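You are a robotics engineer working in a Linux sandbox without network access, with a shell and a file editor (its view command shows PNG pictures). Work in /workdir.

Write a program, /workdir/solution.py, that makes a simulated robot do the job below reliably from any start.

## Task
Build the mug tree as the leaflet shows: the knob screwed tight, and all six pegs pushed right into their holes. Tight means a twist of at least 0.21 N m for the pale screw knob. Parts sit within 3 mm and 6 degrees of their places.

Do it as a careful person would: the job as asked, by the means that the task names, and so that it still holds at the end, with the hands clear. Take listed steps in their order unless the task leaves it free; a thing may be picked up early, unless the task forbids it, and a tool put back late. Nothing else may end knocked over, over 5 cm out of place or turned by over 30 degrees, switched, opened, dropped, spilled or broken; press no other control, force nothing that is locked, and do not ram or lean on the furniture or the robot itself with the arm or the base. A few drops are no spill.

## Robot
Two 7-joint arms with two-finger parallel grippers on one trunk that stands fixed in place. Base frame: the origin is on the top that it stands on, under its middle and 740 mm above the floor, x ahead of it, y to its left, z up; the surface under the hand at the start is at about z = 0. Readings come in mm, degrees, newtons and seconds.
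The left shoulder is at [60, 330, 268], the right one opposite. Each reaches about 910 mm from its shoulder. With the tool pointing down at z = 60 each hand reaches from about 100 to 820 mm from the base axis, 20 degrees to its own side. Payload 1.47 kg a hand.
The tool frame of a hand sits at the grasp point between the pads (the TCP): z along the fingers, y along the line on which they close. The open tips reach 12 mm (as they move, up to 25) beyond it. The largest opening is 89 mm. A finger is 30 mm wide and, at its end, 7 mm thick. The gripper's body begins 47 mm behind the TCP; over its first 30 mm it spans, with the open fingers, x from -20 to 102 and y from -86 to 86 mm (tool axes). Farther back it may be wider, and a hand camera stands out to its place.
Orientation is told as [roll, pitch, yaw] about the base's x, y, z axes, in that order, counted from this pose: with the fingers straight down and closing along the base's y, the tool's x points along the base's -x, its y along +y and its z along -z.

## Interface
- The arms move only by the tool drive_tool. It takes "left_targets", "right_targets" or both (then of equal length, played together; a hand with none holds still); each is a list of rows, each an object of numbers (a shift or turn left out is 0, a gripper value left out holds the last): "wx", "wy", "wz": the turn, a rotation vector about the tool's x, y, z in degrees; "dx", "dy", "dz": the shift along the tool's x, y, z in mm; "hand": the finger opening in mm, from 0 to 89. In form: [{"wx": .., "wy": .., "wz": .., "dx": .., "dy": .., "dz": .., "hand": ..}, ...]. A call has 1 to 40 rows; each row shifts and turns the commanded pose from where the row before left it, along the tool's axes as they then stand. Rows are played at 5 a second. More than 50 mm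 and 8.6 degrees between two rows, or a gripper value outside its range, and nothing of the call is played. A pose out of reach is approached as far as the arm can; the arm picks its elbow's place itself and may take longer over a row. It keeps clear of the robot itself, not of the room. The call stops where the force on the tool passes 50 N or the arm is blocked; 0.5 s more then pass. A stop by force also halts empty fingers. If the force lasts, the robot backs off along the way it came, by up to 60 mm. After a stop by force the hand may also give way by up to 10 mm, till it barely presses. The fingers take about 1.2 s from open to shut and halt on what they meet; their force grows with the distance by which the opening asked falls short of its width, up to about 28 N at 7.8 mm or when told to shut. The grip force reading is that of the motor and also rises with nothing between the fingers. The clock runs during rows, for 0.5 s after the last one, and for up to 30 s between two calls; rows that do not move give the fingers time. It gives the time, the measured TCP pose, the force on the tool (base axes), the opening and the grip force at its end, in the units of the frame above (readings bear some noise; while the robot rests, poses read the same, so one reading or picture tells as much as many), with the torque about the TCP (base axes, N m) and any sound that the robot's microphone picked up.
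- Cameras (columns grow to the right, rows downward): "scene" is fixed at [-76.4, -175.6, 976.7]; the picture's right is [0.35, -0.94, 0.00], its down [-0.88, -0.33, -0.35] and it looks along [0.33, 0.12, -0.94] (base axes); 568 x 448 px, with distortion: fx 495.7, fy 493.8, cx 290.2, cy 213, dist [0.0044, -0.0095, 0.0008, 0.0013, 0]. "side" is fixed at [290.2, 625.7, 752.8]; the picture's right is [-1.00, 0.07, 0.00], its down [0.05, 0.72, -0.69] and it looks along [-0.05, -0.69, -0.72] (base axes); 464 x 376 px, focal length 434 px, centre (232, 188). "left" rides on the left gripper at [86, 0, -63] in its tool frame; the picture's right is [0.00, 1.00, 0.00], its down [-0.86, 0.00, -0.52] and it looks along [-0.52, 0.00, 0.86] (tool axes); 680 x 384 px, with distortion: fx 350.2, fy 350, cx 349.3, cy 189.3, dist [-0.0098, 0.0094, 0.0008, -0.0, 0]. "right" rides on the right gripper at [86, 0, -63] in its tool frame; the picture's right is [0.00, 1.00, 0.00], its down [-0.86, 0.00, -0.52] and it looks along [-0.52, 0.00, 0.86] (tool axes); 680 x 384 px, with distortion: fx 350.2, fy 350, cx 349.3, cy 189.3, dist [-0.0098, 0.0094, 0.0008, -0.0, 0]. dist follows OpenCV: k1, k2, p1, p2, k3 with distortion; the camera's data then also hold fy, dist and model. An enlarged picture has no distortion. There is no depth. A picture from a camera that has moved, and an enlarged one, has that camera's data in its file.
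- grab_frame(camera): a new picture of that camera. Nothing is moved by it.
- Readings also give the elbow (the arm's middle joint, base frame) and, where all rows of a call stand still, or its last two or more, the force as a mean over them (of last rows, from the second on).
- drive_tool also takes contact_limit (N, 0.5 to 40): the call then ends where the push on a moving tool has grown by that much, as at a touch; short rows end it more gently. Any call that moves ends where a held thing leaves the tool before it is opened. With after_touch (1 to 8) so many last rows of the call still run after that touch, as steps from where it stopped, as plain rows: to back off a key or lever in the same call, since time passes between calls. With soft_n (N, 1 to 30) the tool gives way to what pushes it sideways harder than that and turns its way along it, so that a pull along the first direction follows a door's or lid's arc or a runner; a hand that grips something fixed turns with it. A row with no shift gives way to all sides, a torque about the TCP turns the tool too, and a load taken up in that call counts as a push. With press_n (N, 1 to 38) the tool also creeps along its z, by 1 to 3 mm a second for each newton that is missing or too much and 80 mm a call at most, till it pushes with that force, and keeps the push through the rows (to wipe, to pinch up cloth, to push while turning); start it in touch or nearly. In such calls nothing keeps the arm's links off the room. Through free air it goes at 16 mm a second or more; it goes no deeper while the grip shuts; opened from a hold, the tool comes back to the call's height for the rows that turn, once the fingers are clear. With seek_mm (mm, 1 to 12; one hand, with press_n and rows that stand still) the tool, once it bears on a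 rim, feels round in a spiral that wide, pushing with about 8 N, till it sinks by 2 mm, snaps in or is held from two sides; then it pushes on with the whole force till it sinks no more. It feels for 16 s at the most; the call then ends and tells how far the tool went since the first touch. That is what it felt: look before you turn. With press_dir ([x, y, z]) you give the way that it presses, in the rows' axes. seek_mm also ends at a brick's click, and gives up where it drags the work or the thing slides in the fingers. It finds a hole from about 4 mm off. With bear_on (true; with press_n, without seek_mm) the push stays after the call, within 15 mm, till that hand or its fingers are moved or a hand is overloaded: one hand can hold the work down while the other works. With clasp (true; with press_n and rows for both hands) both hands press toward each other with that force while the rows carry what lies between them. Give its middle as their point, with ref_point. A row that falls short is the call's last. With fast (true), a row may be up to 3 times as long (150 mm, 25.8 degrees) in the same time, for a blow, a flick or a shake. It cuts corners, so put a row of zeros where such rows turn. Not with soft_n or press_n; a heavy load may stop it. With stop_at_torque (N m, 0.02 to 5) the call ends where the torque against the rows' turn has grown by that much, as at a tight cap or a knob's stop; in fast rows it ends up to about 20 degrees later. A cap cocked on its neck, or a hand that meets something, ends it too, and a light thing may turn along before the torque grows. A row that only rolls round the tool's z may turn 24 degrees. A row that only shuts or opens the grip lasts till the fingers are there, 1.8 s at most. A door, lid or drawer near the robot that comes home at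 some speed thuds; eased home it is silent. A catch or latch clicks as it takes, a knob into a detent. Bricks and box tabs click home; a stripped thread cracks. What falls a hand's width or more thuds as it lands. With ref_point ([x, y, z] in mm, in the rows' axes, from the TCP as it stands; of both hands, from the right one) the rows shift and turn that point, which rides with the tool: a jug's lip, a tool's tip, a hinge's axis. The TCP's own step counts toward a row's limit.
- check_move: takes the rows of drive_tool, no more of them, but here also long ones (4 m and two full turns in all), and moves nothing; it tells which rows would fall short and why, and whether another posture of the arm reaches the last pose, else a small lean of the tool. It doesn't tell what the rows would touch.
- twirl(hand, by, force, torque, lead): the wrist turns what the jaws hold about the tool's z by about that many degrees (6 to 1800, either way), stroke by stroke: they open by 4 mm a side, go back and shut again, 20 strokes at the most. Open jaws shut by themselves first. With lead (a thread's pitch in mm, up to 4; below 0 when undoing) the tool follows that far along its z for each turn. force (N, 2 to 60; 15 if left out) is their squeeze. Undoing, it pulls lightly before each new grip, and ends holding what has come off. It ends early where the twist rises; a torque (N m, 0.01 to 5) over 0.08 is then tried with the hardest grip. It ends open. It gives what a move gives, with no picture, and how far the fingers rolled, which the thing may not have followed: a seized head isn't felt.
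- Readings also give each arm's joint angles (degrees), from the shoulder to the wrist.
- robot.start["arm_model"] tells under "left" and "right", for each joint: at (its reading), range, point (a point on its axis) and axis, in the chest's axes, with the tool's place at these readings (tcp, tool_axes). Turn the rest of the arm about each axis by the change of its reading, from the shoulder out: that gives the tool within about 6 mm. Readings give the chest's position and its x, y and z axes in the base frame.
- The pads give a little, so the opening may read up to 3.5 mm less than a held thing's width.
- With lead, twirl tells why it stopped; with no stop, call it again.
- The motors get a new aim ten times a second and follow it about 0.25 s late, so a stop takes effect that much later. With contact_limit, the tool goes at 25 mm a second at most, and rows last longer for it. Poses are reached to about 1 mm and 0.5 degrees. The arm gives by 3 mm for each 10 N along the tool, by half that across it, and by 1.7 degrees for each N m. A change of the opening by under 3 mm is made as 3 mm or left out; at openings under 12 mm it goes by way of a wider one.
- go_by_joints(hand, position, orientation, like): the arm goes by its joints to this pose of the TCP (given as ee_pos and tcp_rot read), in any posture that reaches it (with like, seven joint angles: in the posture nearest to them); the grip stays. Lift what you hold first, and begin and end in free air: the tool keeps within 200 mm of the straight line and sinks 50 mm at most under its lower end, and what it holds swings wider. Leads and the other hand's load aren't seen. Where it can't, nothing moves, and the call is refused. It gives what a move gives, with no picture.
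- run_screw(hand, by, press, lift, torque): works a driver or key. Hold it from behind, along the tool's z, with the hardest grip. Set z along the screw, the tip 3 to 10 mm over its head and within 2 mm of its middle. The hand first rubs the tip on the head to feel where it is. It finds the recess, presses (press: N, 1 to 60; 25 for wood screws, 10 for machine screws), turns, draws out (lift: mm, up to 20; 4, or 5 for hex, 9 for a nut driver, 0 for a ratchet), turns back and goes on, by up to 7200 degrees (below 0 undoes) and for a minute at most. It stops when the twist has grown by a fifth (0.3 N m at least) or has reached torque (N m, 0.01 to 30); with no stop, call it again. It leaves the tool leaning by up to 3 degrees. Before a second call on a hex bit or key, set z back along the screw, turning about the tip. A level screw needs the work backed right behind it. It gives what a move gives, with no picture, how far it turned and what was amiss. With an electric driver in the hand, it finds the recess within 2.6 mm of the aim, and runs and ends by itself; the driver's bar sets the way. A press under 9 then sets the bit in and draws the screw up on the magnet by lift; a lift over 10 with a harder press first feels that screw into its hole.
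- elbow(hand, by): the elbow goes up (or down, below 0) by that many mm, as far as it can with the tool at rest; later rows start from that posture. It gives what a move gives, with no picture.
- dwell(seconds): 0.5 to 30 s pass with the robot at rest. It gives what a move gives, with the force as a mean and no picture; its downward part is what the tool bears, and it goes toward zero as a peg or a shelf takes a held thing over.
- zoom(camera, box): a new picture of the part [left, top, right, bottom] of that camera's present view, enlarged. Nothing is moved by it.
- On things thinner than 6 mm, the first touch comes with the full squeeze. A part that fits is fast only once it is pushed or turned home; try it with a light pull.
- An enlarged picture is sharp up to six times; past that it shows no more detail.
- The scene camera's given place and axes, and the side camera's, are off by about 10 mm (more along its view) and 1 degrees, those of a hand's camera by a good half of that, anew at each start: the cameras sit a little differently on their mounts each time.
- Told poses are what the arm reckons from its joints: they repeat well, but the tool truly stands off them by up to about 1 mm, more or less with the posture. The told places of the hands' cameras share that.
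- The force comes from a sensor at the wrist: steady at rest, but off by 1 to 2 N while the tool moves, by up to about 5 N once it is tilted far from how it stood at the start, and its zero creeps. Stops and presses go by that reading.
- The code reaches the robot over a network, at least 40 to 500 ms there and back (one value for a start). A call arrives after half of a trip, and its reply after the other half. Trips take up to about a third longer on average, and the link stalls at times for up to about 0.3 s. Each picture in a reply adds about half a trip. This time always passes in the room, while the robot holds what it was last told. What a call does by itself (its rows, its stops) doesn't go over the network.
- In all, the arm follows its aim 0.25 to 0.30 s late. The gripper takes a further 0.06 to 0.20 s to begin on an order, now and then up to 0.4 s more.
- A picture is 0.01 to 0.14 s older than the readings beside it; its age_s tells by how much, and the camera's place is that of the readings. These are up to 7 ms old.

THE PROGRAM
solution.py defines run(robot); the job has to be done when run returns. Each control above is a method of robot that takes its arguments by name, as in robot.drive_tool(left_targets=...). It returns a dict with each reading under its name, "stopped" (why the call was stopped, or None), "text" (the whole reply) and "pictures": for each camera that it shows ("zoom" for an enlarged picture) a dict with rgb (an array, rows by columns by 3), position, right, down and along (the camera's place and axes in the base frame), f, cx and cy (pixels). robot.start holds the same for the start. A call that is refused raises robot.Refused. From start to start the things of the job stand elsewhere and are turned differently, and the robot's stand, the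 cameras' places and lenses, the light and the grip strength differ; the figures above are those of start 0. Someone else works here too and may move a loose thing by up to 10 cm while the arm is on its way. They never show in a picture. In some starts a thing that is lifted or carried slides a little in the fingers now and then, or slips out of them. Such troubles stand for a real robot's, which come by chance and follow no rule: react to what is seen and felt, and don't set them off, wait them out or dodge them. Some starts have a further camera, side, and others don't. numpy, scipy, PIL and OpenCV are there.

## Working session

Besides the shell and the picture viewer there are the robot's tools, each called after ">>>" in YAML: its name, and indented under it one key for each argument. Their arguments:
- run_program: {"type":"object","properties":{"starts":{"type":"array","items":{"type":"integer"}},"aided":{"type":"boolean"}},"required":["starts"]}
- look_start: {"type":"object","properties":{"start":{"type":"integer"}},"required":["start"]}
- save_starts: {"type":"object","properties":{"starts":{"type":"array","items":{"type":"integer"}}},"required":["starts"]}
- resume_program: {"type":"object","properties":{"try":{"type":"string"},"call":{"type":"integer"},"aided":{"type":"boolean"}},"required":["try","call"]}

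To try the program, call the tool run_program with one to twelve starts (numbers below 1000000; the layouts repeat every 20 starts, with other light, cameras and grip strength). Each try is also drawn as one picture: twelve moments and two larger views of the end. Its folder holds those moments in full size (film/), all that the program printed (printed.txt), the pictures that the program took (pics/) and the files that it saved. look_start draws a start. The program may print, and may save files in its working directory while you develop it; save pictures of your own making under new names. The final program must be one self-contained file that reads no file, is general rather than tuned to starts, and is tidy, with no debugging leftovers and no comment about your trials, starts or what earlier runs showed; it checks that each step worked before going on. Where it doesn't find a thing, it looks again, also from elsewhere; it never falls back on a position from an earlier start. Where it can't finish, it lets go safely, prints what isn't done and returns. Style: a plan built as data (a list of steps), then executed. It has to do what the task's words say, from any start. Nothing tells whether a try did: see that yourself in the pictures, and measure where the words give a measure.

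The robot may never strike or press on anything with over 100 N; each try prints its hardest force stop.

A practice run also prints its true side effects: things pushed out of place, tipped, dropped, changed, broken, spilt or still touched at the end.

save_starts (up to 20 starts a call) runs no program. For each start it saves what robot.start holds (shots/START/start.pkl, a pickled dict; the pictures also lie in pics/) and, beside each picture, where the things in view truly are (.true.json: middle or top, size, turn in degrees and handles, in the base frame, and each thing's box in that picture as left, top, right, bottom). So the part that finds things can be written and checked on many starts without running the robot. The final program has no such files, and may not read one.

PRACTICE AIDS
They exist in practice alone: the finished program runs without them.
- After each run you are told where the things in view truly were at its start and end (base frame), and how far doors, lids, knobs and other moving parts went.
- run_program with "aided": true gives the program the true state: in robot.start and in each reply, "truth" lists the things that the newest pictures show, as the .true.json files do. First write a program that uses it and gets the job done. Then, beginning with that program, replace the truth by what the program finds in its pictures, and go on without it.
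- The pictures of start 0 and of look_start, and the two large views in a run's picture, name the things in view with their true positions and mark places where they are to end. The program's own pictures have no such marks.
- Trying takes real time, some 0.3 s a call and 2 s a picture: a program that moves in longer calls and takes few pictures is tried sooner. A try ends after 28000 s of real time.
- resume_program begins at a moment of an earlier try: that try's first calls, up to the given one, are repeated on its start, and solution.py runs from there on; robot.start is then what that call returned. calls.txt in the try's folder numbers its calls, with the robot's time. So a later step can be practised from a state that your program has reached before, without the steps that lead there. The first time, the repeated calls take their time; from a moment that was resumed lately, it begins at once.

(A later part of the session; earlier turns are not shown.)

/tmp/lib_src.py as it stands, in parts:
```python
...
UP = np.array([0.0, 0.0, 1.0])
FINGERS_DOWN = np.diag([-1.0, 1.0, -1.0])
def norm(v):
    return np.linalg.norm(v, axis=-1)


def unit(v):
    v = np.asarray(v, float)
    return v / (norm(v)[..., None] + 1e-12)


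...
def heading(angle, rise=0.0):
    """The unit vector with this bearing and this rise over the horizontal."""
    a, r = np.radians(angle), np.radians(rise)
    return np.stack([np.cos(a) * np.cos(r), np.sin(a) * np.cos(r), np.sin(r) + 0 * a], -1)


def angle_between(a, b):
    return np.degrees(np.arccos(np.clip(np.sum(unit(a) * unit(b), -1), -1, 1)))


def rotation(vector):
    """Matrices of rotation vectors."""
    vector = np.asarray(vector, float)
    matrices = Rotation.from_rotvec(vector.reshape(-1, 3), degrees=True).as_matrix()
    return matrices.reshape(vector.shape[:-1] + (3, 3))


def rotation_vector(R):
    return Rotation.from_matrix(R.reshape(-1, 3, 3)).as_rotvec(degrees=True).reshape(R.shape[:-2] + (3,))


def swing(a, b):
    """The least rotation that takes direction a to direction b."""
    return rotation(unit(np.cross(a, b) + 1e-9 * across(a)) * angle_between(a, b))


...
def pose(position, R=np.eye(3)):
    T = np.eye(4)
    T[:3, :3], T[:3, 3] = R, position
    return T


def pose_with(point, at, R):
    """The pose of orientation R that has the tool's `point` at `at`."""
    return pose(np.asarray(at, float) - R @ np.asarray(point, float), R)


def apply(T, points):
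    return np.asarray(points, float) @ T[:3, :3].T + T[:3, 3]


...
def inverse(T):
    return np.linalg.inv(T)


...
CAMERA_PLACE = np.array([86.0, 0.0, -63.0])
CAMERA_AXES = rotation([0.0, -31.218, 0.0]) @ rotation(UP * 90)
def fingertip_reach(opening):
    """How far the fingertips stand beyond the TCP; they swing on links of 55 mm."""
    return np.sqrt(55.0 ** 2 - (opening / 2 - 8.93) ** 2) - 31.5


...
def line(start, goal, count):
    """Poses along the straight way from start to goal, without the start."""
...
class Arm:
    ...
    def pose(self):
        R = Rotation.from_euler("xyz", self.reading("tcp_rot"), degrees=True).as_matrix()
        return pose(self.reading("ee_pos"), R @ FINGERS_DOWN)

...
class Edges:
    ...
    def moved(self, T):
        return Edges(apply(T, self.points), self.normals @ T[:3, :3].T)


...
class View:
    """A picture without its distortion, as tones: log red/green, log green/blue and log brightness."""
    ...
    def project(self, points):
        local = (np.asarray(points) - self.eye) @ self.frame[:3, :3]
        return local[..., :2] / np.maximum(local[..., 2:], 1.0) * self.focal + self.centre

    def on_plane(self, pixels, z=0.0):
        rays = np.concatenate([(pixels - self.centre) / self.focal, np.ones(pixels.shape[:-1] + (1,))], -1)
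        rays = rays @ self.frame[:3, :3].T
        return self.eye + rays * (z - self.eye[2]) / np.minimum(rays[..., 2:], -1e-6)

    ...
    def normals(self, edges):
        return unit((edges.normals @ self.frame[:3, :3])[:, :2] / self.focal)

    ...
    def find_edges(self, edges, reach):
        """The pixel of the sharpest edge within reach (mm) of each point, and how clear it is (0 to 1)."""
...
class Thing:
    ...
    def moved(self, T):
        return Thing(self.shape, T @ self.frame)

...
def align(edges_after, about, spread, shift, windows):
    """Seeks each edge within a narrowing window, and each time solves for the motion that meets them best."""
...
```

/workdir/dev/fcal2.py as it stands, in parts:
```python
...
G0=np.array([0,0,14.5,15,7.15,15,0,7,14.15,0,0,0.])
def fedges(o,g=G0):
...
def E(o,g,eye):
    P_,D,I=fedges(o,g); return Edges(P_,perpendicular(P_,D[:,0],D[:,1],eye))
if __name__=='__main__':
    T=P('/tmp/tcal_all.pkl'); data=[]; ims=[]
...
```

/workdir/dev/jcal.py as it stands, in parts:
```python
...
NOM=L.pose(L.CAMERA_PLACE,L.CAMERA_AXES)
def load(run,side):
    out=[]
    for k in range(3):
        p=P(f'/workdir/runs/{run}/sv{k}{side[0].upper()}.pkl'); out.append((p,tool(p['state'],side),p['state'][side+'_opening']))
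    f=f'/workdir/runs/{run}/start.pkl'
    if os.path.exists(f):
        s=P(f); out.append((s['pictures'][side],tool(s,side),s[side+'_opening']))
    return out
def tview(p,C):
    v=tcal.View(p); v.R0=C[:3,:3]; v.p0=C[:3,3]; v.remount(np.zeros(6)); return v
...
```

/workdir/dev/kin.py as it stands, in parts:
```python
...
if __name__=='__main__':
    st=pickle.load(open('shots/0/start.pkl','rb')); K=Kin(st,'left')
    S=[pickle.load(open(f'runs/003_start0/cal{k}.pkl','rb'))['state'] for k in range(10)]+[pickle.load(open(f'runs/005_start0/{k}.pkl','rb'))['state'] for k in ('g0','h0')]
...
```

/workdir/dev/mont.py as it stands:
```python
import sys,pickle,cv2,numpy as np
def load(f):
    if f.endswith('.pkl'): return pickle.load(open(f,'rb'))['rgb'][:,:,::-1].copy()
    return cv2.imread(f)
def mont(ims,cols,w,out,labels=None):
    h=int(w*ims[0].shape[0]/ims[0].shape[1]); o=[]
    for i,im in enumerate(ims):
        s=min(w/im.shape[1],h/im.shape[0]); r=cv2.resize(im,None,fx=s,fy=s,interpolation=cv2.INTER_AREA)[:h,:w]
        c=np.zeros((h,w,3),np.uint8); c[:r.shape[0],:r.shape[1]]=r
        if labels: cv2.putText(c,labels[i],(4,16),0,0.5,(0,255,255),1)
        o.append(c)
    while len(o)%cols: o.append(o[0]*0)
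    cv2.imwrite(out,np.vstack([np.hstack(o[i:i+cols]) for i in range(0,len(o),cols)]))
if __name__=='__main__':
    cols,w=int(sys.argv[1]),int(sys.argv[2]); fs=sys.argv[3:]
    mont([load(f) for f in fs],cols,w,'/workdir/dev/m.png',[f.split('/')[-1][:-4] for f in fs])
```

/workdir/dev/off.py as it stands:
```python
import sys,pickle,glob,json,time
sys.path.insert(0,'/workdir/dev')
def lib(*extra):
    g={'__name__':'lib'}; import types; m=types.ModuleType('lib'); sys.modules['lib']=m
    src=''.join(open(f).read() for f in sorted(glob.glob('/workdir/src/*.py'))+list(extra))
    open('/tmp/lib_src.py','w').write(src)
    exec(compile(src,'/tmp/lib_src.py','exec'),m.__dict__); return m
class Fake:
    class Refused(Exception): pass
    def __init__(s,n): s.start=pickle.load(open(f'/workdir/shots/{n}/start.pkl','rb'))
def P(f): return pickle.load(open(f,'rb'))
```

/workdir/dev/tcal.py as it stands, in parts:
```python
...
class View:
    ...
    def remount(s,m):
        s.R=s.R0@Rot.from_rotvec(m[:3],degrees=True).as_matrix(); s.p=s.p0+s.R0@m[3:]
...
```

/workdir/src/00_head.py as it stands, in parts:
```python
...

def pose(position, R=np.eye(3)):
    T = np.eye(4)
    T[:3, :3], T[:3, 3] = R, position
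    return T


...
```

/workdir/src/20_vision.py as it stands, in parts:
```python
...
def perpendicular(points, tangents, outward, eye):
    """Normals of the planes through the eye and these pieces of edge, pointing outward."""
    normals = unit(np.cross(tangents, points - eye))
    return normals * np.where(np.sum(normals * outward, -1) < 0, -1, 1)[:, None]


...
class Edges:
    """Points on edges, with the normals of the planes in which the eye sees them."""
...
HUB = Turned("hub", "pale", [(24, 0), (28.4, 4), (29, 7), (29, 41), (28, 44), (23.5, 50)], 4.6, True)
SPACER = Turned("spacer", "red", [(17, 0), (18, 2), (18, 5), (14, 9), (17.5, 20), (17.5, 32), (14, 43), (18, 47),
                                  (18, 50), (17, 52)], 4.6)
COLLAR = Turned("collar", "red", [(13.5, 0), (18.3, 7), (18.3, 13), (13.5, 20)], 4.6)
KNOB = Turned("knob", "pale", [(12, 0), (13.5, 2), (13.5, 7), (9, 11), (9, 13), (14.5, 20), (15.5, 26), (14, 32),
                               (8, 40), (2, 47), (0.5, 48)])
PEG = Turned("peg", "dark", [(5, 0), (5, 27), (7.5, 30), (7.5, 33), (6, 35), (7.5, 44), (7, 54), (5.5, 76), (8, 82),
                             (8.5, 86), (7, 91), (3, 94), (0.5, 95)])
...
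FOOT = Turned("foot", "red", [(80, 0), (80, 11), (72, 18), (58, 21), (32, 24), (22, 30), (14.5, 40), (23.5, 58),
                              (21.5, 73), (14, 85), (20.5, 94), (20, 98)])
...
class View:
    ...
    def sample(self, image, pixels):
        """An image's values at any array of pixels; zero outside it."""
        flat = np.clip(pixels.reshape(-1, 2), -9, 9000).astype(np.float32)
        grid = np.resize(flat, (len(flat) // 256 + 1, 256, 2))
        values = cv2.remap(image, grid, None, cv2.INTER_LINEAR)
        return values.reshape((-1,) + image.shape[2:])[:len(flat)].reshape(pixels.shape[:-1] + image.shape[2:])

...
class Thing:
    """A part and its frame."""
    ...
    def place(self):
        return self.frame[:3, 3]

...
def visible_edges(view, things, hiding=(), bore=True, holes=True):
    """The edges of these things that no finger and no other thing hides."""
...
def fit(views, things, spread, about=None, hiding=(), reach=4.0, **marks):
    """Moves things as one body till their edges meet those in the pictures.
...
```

```bash
cd /workdir && cat > dev/fcal3.py <<'EOF'
import sys,os; sys.path.insert(0,'/workdir/dev')
from fcal2 import *
data=[d for d in P('/tmp/fcal_all.pkl') if (d[0],d[1]) not in (('010_start26','left'),('010_start31','left'),('010_start31','right'),('010_start26','right'))]
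def mount(m): return pose(m[3:],rotation(m[:3]))
C=[]
for run,side,mf,m,M in data:
    D=load(run,side); C.append(dict(F=[(View(p,NOM@mount(mf)),o) for p,_,o in D],V=[tview(p,T@NOM) for p,T,o in D],M=M[::3],m=mf))
def tres(c,x):
    M=c['M']
    for v in c['V']: v.remount(x)
    A=np.zeros((len(M),3)); B=A.copy()
    for k,v in enumerate(c['V']):
        s=M[:,0]==k; A[s]=v.on_plane(M[s,2:4]); s=M[:,1]==k; B[s]=v.on_plane(M[s,4:6])
    return np.einsum('nij,nj->ni',M[:,6:10].reshape(-1,2,2),(A-B)[:,:2]).ravel()
g=G0.copy()
for it,win in enumerate((1.2,.8,.6)):
    for c in C:
        c['obs']=[]
        for v,o in c['F']:
            v.frame=NOM@mount(c['m']); e=E(o,g,v.eye); c['obs'].append((*v.find_edges(e,win),v.normals(e)))
    def fres(c,m,g):
        out=[]
        for (v,o),(q,w,n) in zip(c['F'],c['obs']):
            v.frame=NOM@mount(m); out.append(((v.project(fedges(o,g)[0])-q)*n).sum(1)*w)
        return np.concatenate(out)
    def res(x):
        g=x[:12]; return np.concatenate([np.r_[fres(c,x[12+6*k:18+6*k],g),.25*tres(c,x[12+6*k:18+6*k])] for k,c in enumerate(C)]+[(g-G0)*.3,[30*(g[3]-g[5])]])
    r=least_squares(res,np.concatenate([g]+[c['m'] for c in C]),loss='soft_l1',f_scale=.2,max_nfev=8); g=r.x[:12]
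    for k,c in enumerate(C): c['m']=r.x[12+6*k:18+6*k]
    print(g)
for c,d in zip(C,data):
    e=fres(c,c['m'],g); I=np.concatenate([fedges(o,g)[2] for v,o in c['F']])
    print(d[0],d[1],c['m'],np.array([np.median(np.abs(e[I==k])) for k in range(5)]),np.median(np.abs(tres(c,c['m']))).round(2))
    F=[(View(p,NOM),o) for p,_,o in load(d[0],d[1])]
    r=align(lambda M_:[(v,E(o,g,apply(inverse(M_),v.eye)).moved(M_)) for v,o in F],NOM,np.array([6,6,12,.5,.5,.5]),-c['m'][3:],(2,1.2,.8,.6))
    Mt=inverse(NOM)@inverse(r.motion)@NOM; print('      fingers-joint',np.r_[rotation_vector(Mt[:3,:3]),Mt[:3,3]]-c['m'],round(r.agreement,2))
pickle.dump({(d[0],d[1]):c['m'] for c,d in zip(C,data)},open('/workdir/dev/mounts.pkl','wb'))
EOF
time python3 dev/fcal3.py
```

```text
[-0.07 -0.   14.53 15.17  7.13 14.93 -0.4   7.29 14.02 -0.02 -0.   -0.  ]
[ 0.03  0.12 14.71 15.29  6.9  15.25 -0.76  7.44 13.78 -0.05 -0.   -0.  ]
[ 0.12  0.24 14.85 15.37  6.77 15.39 -0.9   7.46 13.7  -0.07  0.   -0.  ]
010_start20 left [-0.25 -0.29  0.2  -0.1   5.36 -0.89] [0.13 0.04 0.13 0.18 0.13] 0.24
      fingers-joint [ 0.11  0.14 -0.05 -0.33  0.18 -0.08] 0.87
010_start20 right [ 0.49 -0.24  0.02  2.1   0.48  0.46] [0.16 0.   0.12 0.2  0.07] 0.32
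      fingers-joint [-0.22 -0.05  0.05  0.15 -0.36  0.16] 0.7
010_start24 left [ -0.28   0.53   0.07   0.73   5.71 -11.2 ] [0.26 0.46 0.22 0.2  0.28] 0.19
      fingers-joint [ 0.04 -0.16  0.04  0.36  0.07 -0.01] 0.92
010_start24 right [-0.52 -0.38  0.19  1.51  5.6  21.15] [0.12 0.   0.2  0.28 0.  ] 0.26
      fingers-joint [ 0.22  0.07  0.01 -0.11  0.29 -0.13] 0.58
010_start33 left [ 0.4   0.83 -0.24 -0.43 -2.32 -1.42] [0.1  0.   0.09 0.33 0.  ] 0.24
      fingers-joint [-0.23 -0.05  0.04  0.13 -0.41  0.19] 0.66
010_start33 right [ 0.45 -0.25  0.36  1.17  2.14  2.3 ] [0.22 0.   0.12 0.11 0.1 ] 0.32
      fingers-joint [-0.2  -0.11  0.01  0.22 -0.33  0.17] 0.72
010_start34 left [ 0.45 -0.45 -0.23  4.8   2.6  -3.67] [0.12 0.   0.15 0.07 0.15] 0.19
      fingers-joint [-0.17  0.06  0.01 -0.11 -0.28  0.1 ] 0.8
010_start34 right [-0.05  0.44 -0.05 -6.83  1.13  4.36] [0.28 0.   0.14 0.16 0.02] 0.36
      fingers-joint [-0.07 -0.17 -0.04  0.28 -0.11  0.02] 0.68
006_start1 left [-0.07  0.21  0.4  -0.2   2.53 -0.95] [0.11 0.   0.1  0.29 0.08] 0.16
      fingers-joint [ 0.07  0.16 -0.09 -0.41  0.09 -0.04] 0.77
006_start1 right [ -0.07  -0.31  -0.08 -11.22   4.24  -4.72] [0.06 0.04 0.08 0.1  0.42] 0.18
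      fingers-joint [ 0.37  0.21 -0.05 -0.49  0.65 -0.15] 0.85
real	0m22.256s
user	0m25.017s
sys	0m0.448s
```

```bash
cd /workdir && cat >> src/20_vision.py <<'EOF'


def finger_edges(opening, eye):
    """The outline of the fingers in the tool frame."""
    pieces = [((15.3, 6.9, -4), (15.3, 6.9, -14), (0, 1, 0), 8), ((15.3, 3.3, -0.8), (15.3, 5.5, -0.8), (0, 0, 1), 4),
              ((7.4, 13.8, -23), (7.4, 13.8, -33), (0, 1, 0), 8)]
    if opening > 45:
        pieces += [((9, 0, 0.2), (-9, 0, 0.2), (0, -1, 1), 10), ((-14.8, 0, -7), (-14.8, 0, -34), (-1, -1, 0), 16)]
    corner = np.array([0, opening / 2, fingertip_reach(opening)])
    rows = np.array([(point + corner, np.subtract(end, start), outward) for start, end, outward, count in pieces
                     for point in np.linspace(start, end, count)])
    points, tangents, outward = np.concatenate([rows, rows * [1, -1, 1]]).transpose(1, 0, 2)
    return Edges(points, perpendicular(points, tangents, outward, eye))


def camera_mount(pictures, openings):
    """A hand camera's true frame in the tool frame, from where it sees the fingers at these openings."""
    told = pose(CAMERA_PLACE, CAMERA_AXES)
    views = [(View(picture, told), opening) for picture, opening in zip(pictures, openings)]
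    sideways = np.arange(-21, 21.1, 1.2)
    shifts = np.array(list(itertools.product(sideways, sideways, np.arange(-35, 35.1, 2.5))))
    votes = 0
    for view, opening in views:
        edges = finger_edges(opening, view.eye)[::2]
        pixels, step = view.project(edges.points + (shifts @ CAMERA_AXES.T)[:, None]), 3 * view.normals(edges)
        bright = np.ascontiguousarray(view.tones[..., 2])
        votes += np.clip(view.sample(bright, pixels + step) - view.sample(bright, pixels - step), -0.5, 0.5).sum(1)

    def edges_after(motion):
        return [(view, finger_edges(opening, apply(inverse(motion), view.eye)).moved(motion)) for view, opening in views]

    found = align(edges_after, told, np.array([6, 6, 12, 0.5, 0.5, 0.5]), shifts[np.argmax(votes)], (2, 1.2, 0.8, 0.6))
    return inverse(found.motion) @ told, found.agreement
EOF
cat > dev/vt.py <<'EOF'
# vision test helpers
import sys,os; sys.path.insert(0,'/workdir/dev')
from off import *
lib(); from lib import *
from mont import mont
np.set_printoptions(suppress=True,linewidth=200,precision=2)
def tool(s,c): return pose(s[c+'_ee_pos'],Rotation.from_euler('xyz',s[c+'_tcp_rot'],degrees=True).as_matrix()@FINGERS_DOWN)
_m={}
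def cam(run,side):
    if (run,side) not in _m:
        ps=[P(f'/workdir/runs/{run}/sv{k}{side[0].upper()}.pkl') for k in range(3)]
        M,a=camera_mount(ps,[p['state'][side+'_opening'] for p in ps]); t=[]
        for p in ps:
            T=tool(p['state'],side); v=View(p,T@M,0,T,p['state'][side+'_opening'])
            x,y=np.meshgrid(np.arange(120,440,8),np.arange(-300,400,8)); px=v.project(np.stack([x,y,0*x],-1)).reshape(-1,2)
            t.append(v.sample(v.tones,px)[v.sample(v.clear,px)>.9])
        _m[run,side]=M,np.median(np.concatenate(t),0)
    return _m[run,side]
def V(f,calib=None):
    p=P(f'/workdir/runs/{f}.pkl'); run=calib or f.split('/')[0]
    if run.endswith('_start1'): run='006_start1'
    side=p['cam']; M,t=cam(run,side); T=tool(p['state'],side); v=View(p,T@M,t,T,p['state'][side+'_opening']); v.truth=p['truth']; return v
def draw(v,things,hiding=(),scale=1,**k):
    im=(255*np.clip((v.light-6)/255,0,1)**.7).astype(np.uint8)[...,::-1].copy()
    if scale!=1: im=cv2.resize(im,None,fx=scale,fy=scale,interpolation=cv2.INTER_CUBIC)
    e=visible_edges(v,things,hiding,**k)
    for q in (v.project(e.points)+.5)*scale-.5: cv2.circle(im,tuple(np.round(q*8).astype(int)),9,(0,255,0),-1,cv2.LINE_AA,3)
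    return im
SH={'hub':HUB,'spacer':SPACER,'collar':COLLAR,'knob':KNOB,'mug peg':PEG,'foot':FOOT}
def true(T,name): return [Thing(SH[name],pose([*t['centre'][:2],t['centre'][2]-SH[name].height/2 if name!='foot' else 0],rotation(UP*t['yaw']))) for t in T if name in t['name']]
EOF
cat > /tmp/t6.py <<'EOF'
import sys; sys.path.insert(0,'/workdir/dev')
from vt import *
ims=[]
for f,n in (('007_start1/knob_side','knob'),('007_start1/knob_hover','knob'),('011_start1/peg_hover','mug peg'),('007_start1/hub2_hover','hub'),('007_start1/collar_hover','collar'),('006_start1/spacer_hoverz','spacer')):
    v=V(f); th=true(v.truth,n); print(f,[t for t in v.truth if n in t['name']][:1],v.focal)
    th.sort(key=lambda t:norm(t.place[:2]-v.tool[:2,3])); r=fit([v],th[:1],[3,3,0,0,0,5*(n=='hub')],hiding=th[1:]); print(th[0].place,th[0].moved(r.motion).place,th[0].yaw,th[0].moved(r.motion).yaw,r.agreement,r.count)
    ims.append(draw(v,[th[0].moved(r.motion)],th[1:],1.4))
mont(ims,2,950,'dev/m.png')
EOF
python3 /tmp/t6.py; grep -i knob dev/summ.txt | head -8
```

```text
007_start1/knob_side [{'name': 'pale screw knob', 'centre': [402.0, -168.0, 24.0], 'size': [31.0, 31.0, 48.0], 'yaw': 110.0, 'tilt': 0, 'foot_top_z': [0.0, 48.0]}] [1284.1 1284.1]
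[ 402. -168.    0.] [ 401.59 -168.1     0.  ] 109.99999999999999 109.99999999999999 0.5342180728912354 109
007_start1/knob_hover [{'name': 'pale screw knob', 'centre': [402.0, -168.0, 24.0], 'size': [31.0, 31.0, 48.0], 'yaw': 110.0, 'tilt': 0, 'foot_top_z': [0.0, 48.0]}] [350.2 350. ]
[ 402. -168.    0.] [ 402.67 -168.33    0.  ] 109.99999999999999 109.99999999999999 0.5869000554084778 94
011_start1/peg_hover [{'name': 'dark mug peg', 'centre': [405.0, -249.0, 56.0], 'size': [17.0, 17.0, 95.0], 'yaw': 53.0, 'tilt': 0, 'foot_top_z': [8.0, 103.0]}] [350.2 350. ]
[ 405.  -249.     8.5] [ 405.66 -249.93    8.5 ] 53.0 53.0 0.7841718792915344 141
007_start1/hub2_hover [{'name': 'pale peg hub', 'centre': [143.0, 4.0, 25.0], 'size': [58.0, 58.0, 50.0], 'yaw': 130.0, 'tilt': 0, 'foot_top_z': [0.0, 50.0]}] [350.2 350. ]
[143.   4.   0.] [142.78   3.02   0.  ] 130.0 131.02203679082695 0.9890710115432739 183
007_start1/collar_hover [{'name': 'short red collar', 'centre': [322.0, 92.0, 10.0], 'size': [36.0, 36.0, 20.0], 'yaw': -135.0, 'tilt': 0, 'foot_top_z': [0.0, 20.0]}] [350.2 350. ]
[322.  92.   0.] [320.76  92.85   0.  ] -135.0 -135.0 0.9449541568756104 109
006_start1/spacer_hoverz [{'name': 'long red spacer', 'centre': [450.0, 296.0, 26.0], 'size': [36.0, 36.0, 52.0], 'yaw': -23.0, 'tilt': 0, 'foot_top_z': [0.0, 52.0]}] [661.4 661.4]
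[450. 296.   0.] [450.09 295.91   0.  ] -23.000000000000004 -23.000000000000004 0.9634146094322205 164
    pale screw knob [414.0, -169.0, 16.0] [31.0, 31.0, 48.0] -115.0 90 [0.0, 31.0] 
    pale screw knob [402.0, -168.0, 24.0] [31.0, 31.0, 48.0] 110.0 0 [0.0, 48.0] 
    pale screw knob [454.0, -6.0, 24.0] [31.0, 31.0, 48.0] 111.0 0 [0.0, 48.0] 
    pale screw knob [504.0, -40.0, 24.0] [31.0, 31.0, 48.0] 78.0 0 [0.0, 48.0] 
    pale screw knob [364.0, -32.0, 16.0] [31.0, 31.0, 48.0] 96.0 90 [0.0, 31.0] 
    pale screw knob [451.0, 30.0, 16.0] [31.0, 31.0, 48.0] 142.0 90 [0.0, 31.0] 
    pale screw knob [380.0, -307.0, 16.0] [31.0, 31.0, 48.0] 97.0 90 [0.0, 31.0] 
    pale screw knob [423.0, 158.0, 24.0] [31.0, 31.0, 48.0] 103.0 0 [0.0, 48.0] 
```

View /workdir/dev/m.png

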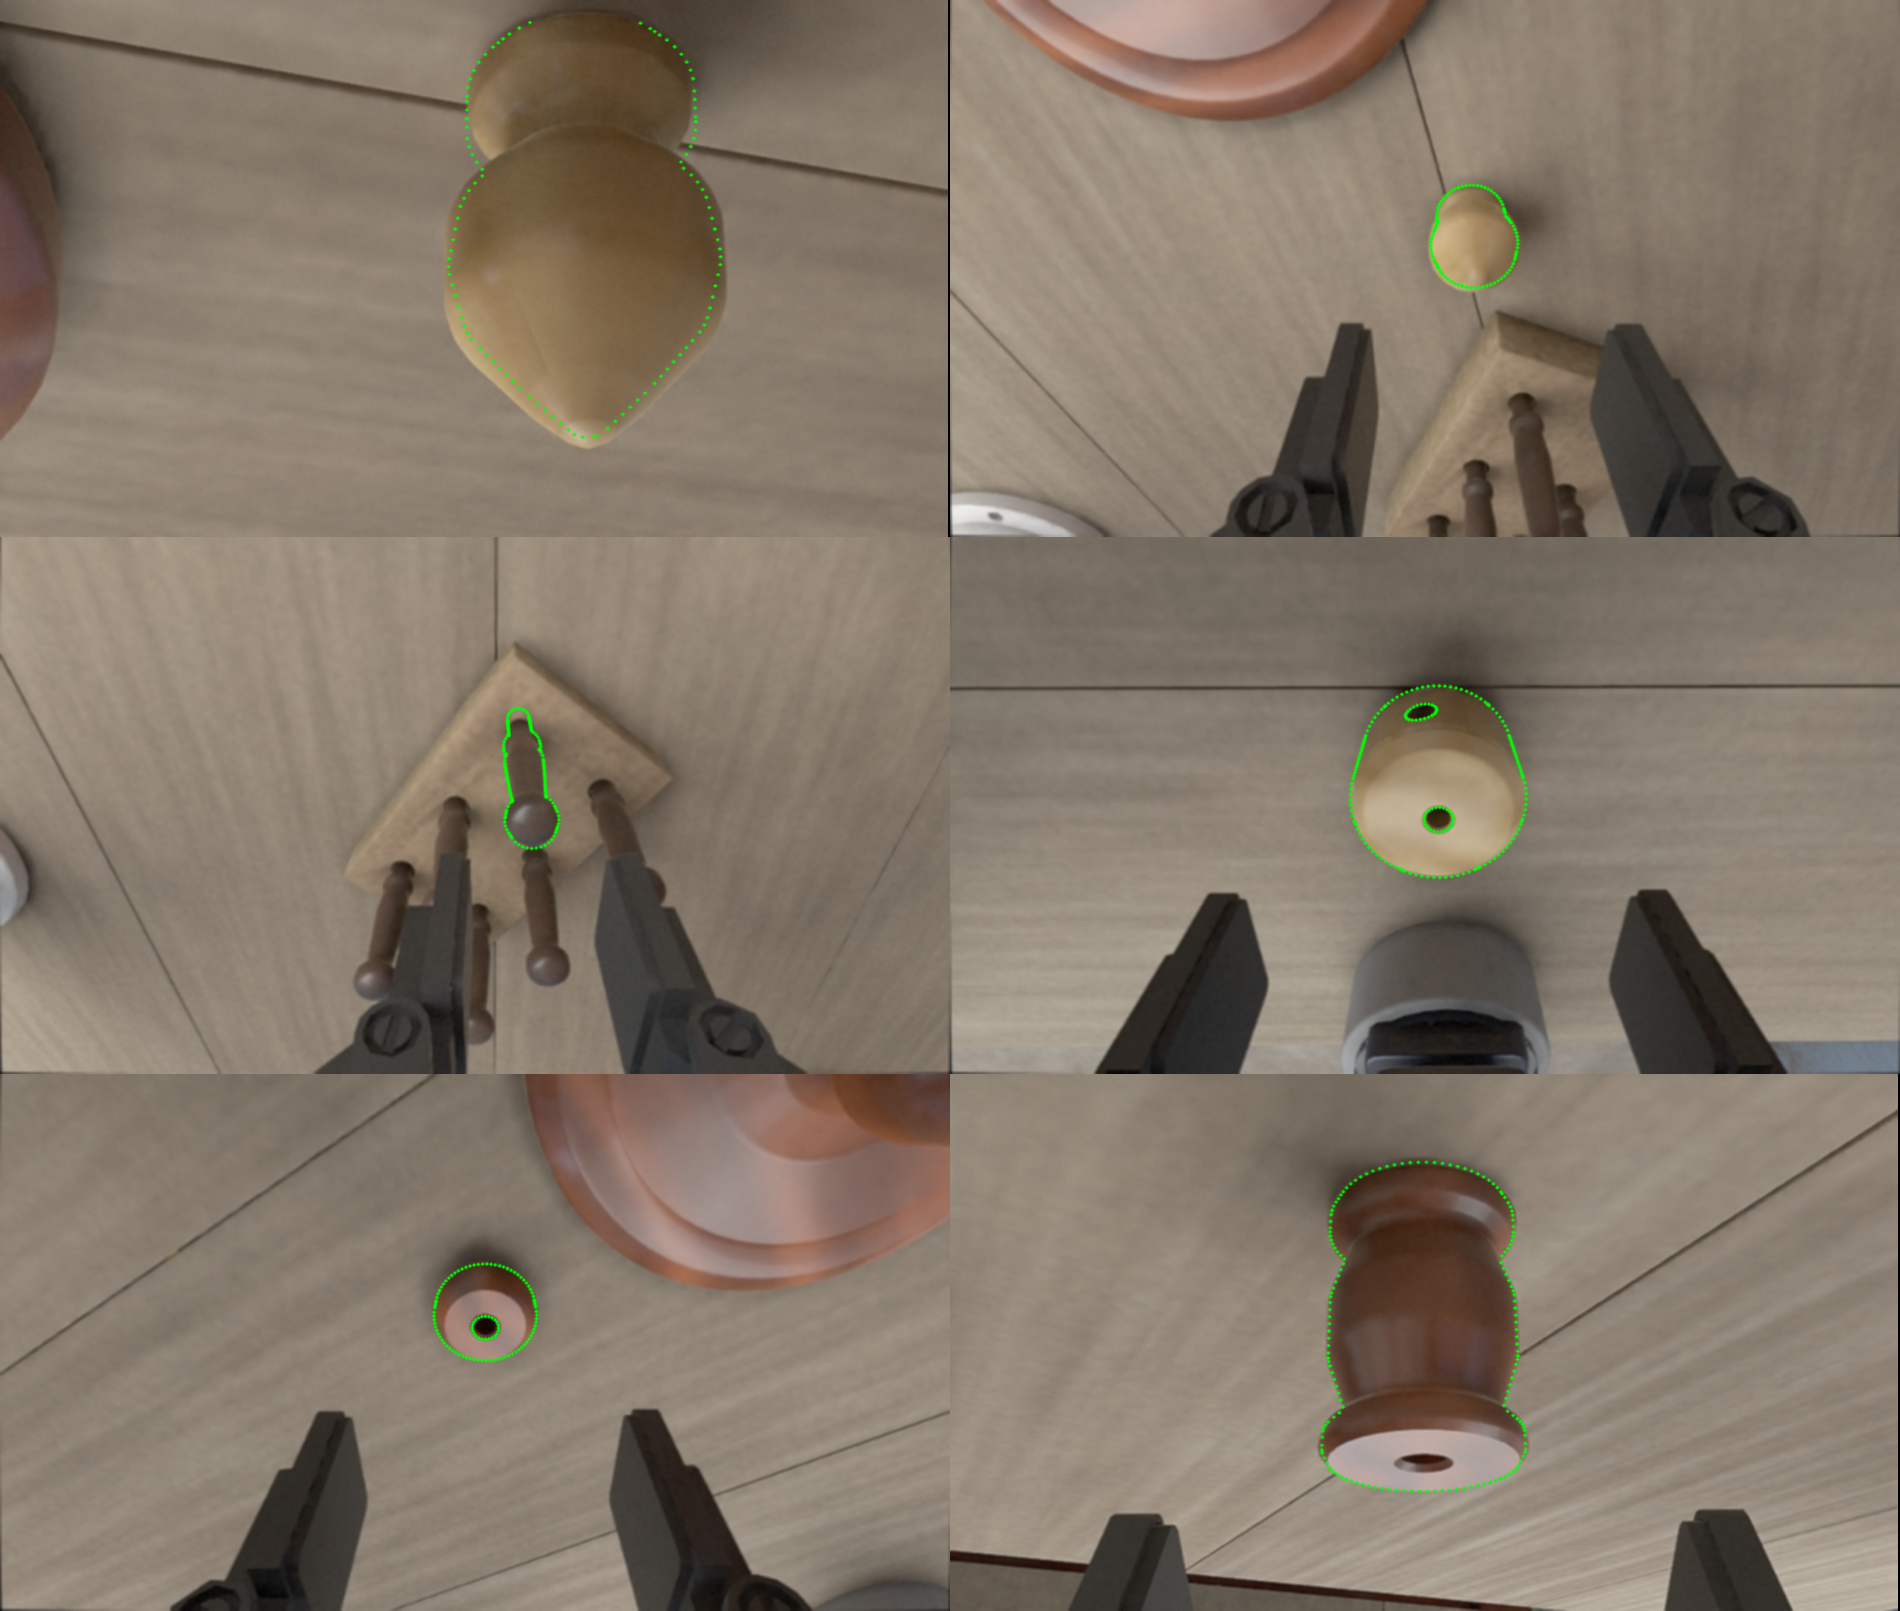

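```bash
cd /workdir && python3 dev/mont.py 3 660 runs/007_start1/knob_{held,near,on}.pkl runs/011_start1/{peg_grip,peg_held,peg_heldz,ins_pre,ins_prez,ins_endz}.pkl runs/012_start1/{pushed,pre_tap,after_tap}.pkl; ls runs/005_start0 runs/002_start0 runs/004_start0
```

```text
runs/002_start0:
calls.txt
film
film.png
pics
printed.txt
solution.py

runs/004_start0:
calls.txt
film
film.png
g0.pkl
g_foot.pkl
g_hubA.pkl
g_hubB.pkl
g_spacer.pkl
pics
printed.txt
solution.py

runs/005_start0:
calls.txt
film
film.png
g0.pkl
g_collar.pkl
g_foot.pkl
g_hubA.pkl
g_hubB.pkl
g_knob.pkl
g_spacer.pkl
h0.pkl
h_foot.pkl
h_hubA.pkl
h_hubB.pkl
i0.pkl
i_tip.pkl
j0.pkl
j_foot.pkl
j_hubA.pkl
j_knob.pkl
j_peg.pkl
j_peghead.pkl
j_peglow.pkl
pics
printed.txt
solution.py
```

View /workdir/dev/m.png

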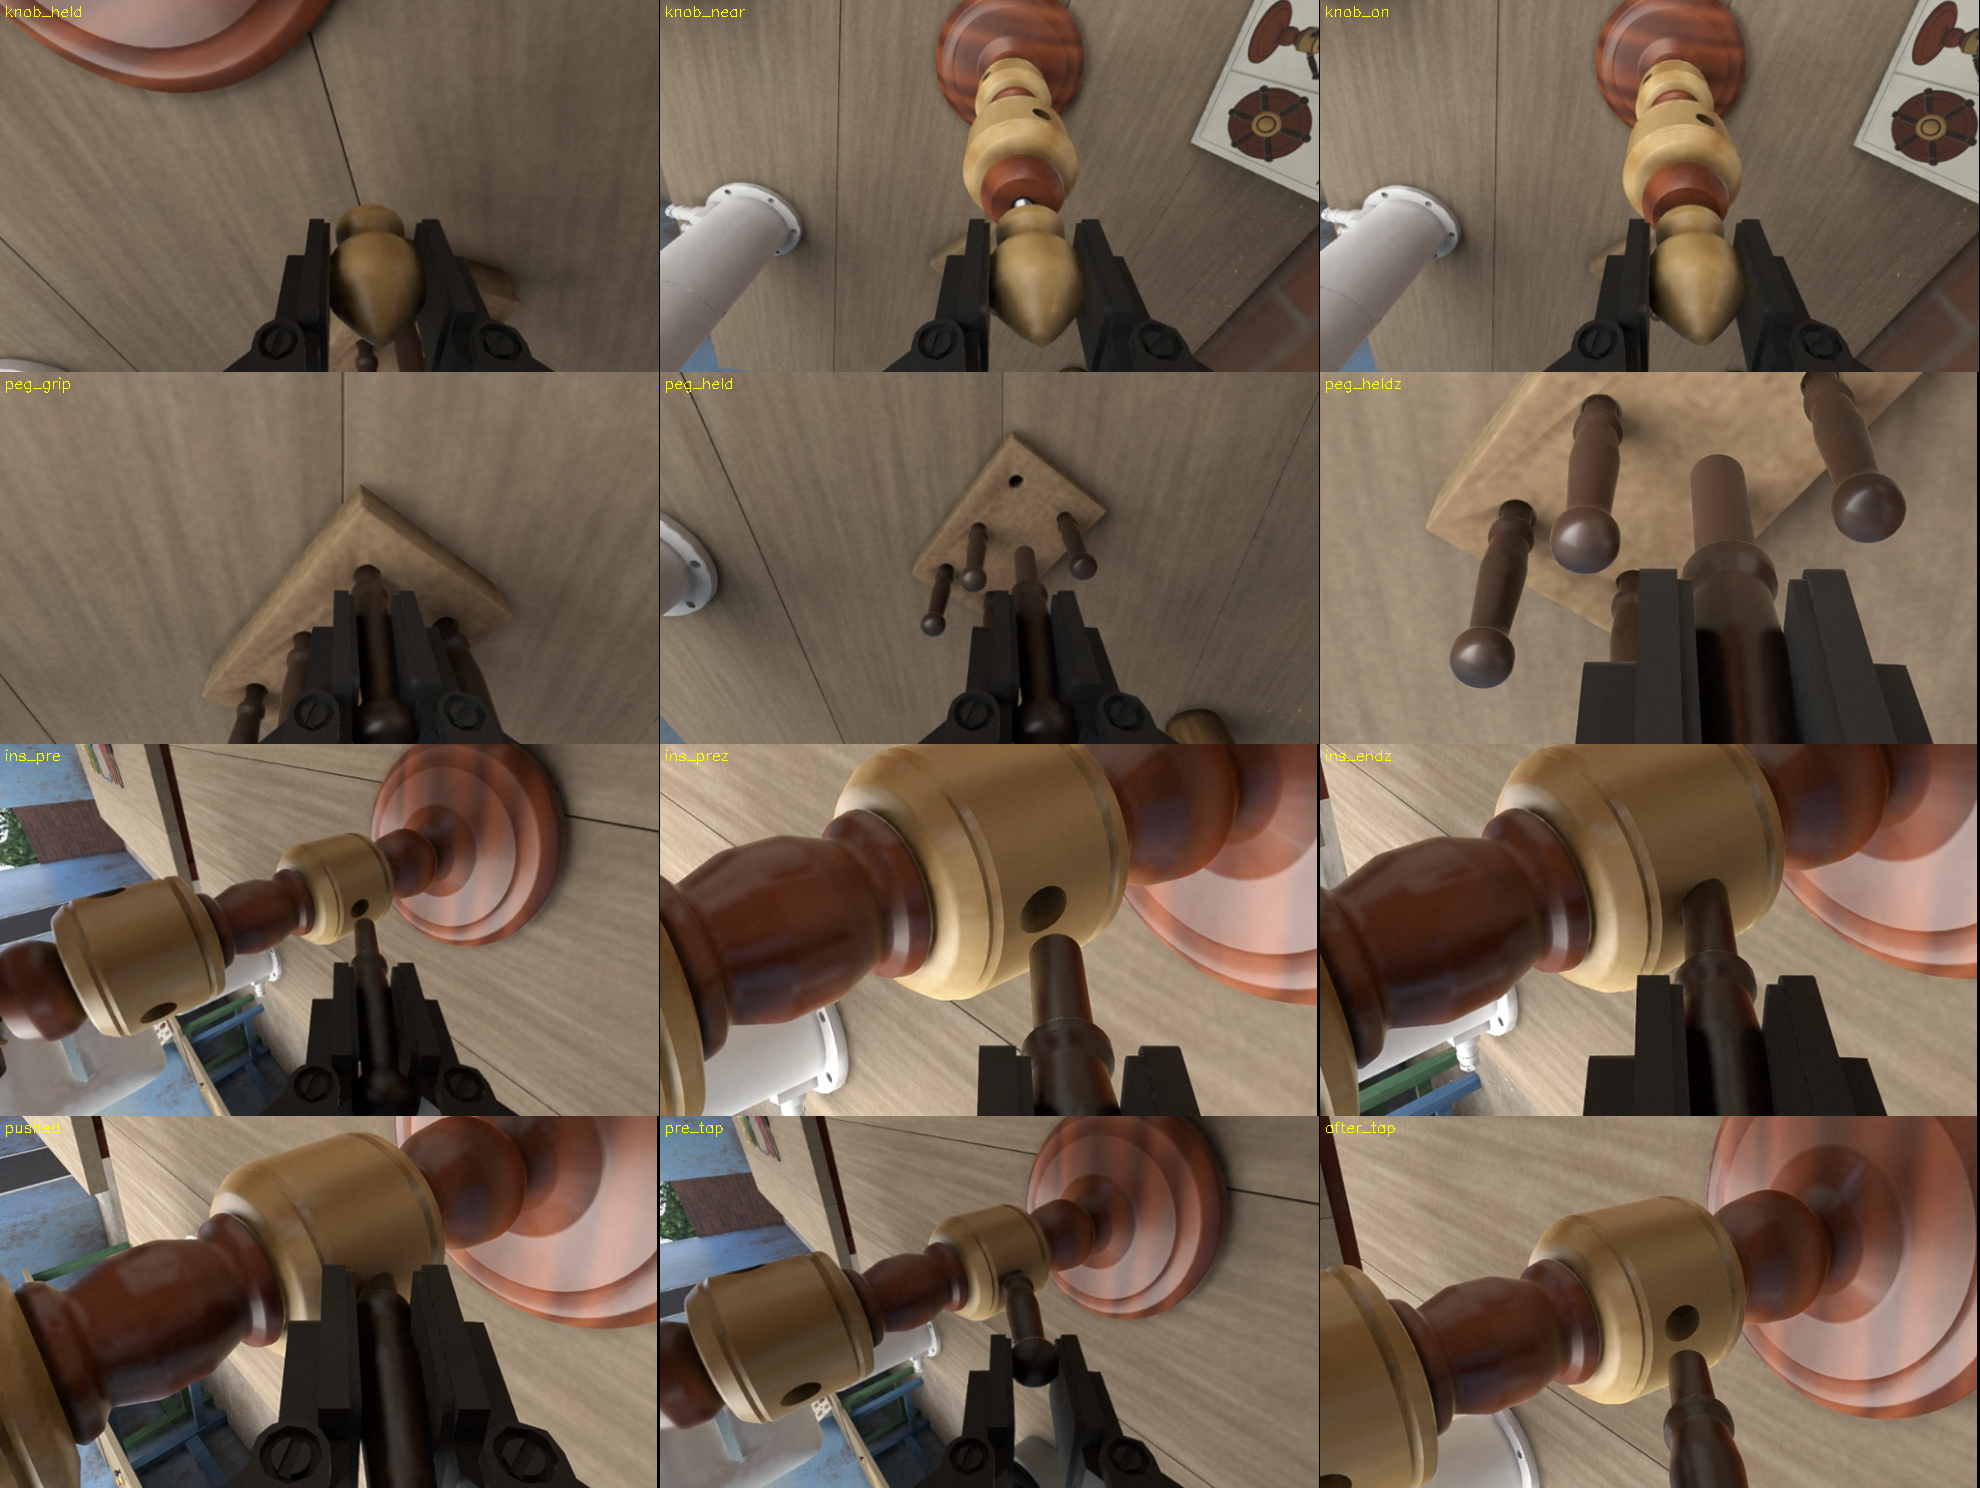

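```bash
cd /workdir && cat > /tmp/t7.py <<'EOF'
import sys; sys.path.insert(0,'/workdir/dev')
from vt import *
import vt
ps=[P(f'runs/003_start0/fing{o}.pkl') for o in (89,50,12)]
M0,a=camera_mount(ps,[88.8,50.1,12]); NOM=pose(CAMERA_PLACE,CAMERA_AXES)
def V0(f):
    p=P(f'runs/005_start0/{f}.pkl'); u,_,w=np.linalg.svd(np.c_[p['right'],p['down'],p['along']]); C=pose(p['position'],u@w)
    v=View(p,C@inverse(NOM)@M0); v.truth=p.get('truth'); return v
def rect(v,th,s=9,pad=4):
    # picture of the plane through the axis that faces the eye, with the outline drawn
    sh=th.shape; e=apply(inverse(th.frame),v.eye); side=unit(np.cross(UP,e)); 
    z,x=np.meshgrid(np.arange(sh.height+pad,-pad,-1/s),np.arange(-sh.radius-pad,sh.radius+pad,1/s),indexing='ij')
    px=v.project(apply(th.frame,x[...,None]*side+z[...,None]*UP)).astype(np.float32)
    im=cv2.remap(v.light,px[...,0],px[...,1],cv2.INTER_CUBIC); im=(255*np.clip((im-6)/200,0,1)**.55).astype(np.uint8)[...,::-1].copy()
    pts=apply(inverse(th.frame),visible_edges(v,[th]).points); n=np.cross(side,UP); d=pts-e; q=e+d*(-(e@n)/(d@n))[:,None]
    for p in q: cv2.circle(im,(int((p@side+sh.radius+pad)*s),int((sh.height+pad-p[2])*s)),1,(0,255,0),-1)
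    for zz in range(0,int(sh.height)+1,5): y=int((sh.height+pad-zz)*s); cv2.line(im,(0,y),(8,y),(255,255,0),1); cv2.putText(im,str(zz),(9,y+4),0,.35,(255,255,0))
    print('elev',round(90-angle_between(e,UP)))
    return im
if __name__=='__main__':
    s=P('shots/0/start.pkl'); T=json.load(open(glob.glob('shots/0/pics/*scene*.true.json')[0])); T=T if isinstance(T,list) else T['things']
    ims=[]
    v=V0('j_peg'); pg=true(T,'mug peg'); pg.sort(key=lambda t:norm(v.project(t.middle)-v.size/2)); pg[0].frame[2,3]=8
    for f in ('j_peg','j_peghead','j_peglow'):
        v=V0(f); r=fit([v],pg[:1],[1,1,0,0,0,0],reach=3); ims.append(rect(v,pg[0].moved(r.motion)))
    v=V('011_start1/peg_heldz'); g=V('011_start1/peg_grip'); th=Thing(PEG,v.tool@inverse(g.tool)@pose([405.5,-249.5,8])); r=fit([v],[th],[1,1,0,0,0,0]); ims.append(rect(v,th.moved(r.motion)))
    v=V('012_start1/after_tap'); 
    k=[t for t in T if 'knob' in t['name']][0]
    for f in ('g_knob','j_knob'):
        v=V0(f); best=None
        for yaw in (0,90,180,270):
            th=Thing(KNOB,pose_with(KNOB.middle,[*k['centre'][:2],15],swing(UP,heading(k['yaw']+yaw,3)))); r=fit([v],[th],[2,2,.3,3,3,8])
            if best is None or r.agreement>best[0]: best=(r.agreement,yaw,th.moved(r.motion))
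        print(best[:2],best[2].middle,best[2].axis); ims.append(rect(v,best[2]))
    v=V('007_start1/knob_side'); ims.append(rect(v,Thing(KNOB,pose([401.8,-168.1,0]))))
    H=max(i.shape[0] for i in ims); cv2.imwrite('dev/m.png',np.hstack([np.pad(i,((H-len(i),0),(0,0),(0,0))) for i in ims]))
EOF
python3 /tmp/t7.py
```

```text
elev 26
elev 26
elev 26
elev 58
(0.3108992576599121, 180) [ 414.56 -168.61   14.82] [0.38 0.92 0.12]
elev 59
(0.7739319205284119, 180) [ 418.11 -171.46   14.94] [0.47 0.88 0.07]
elev -57
elev 41
```

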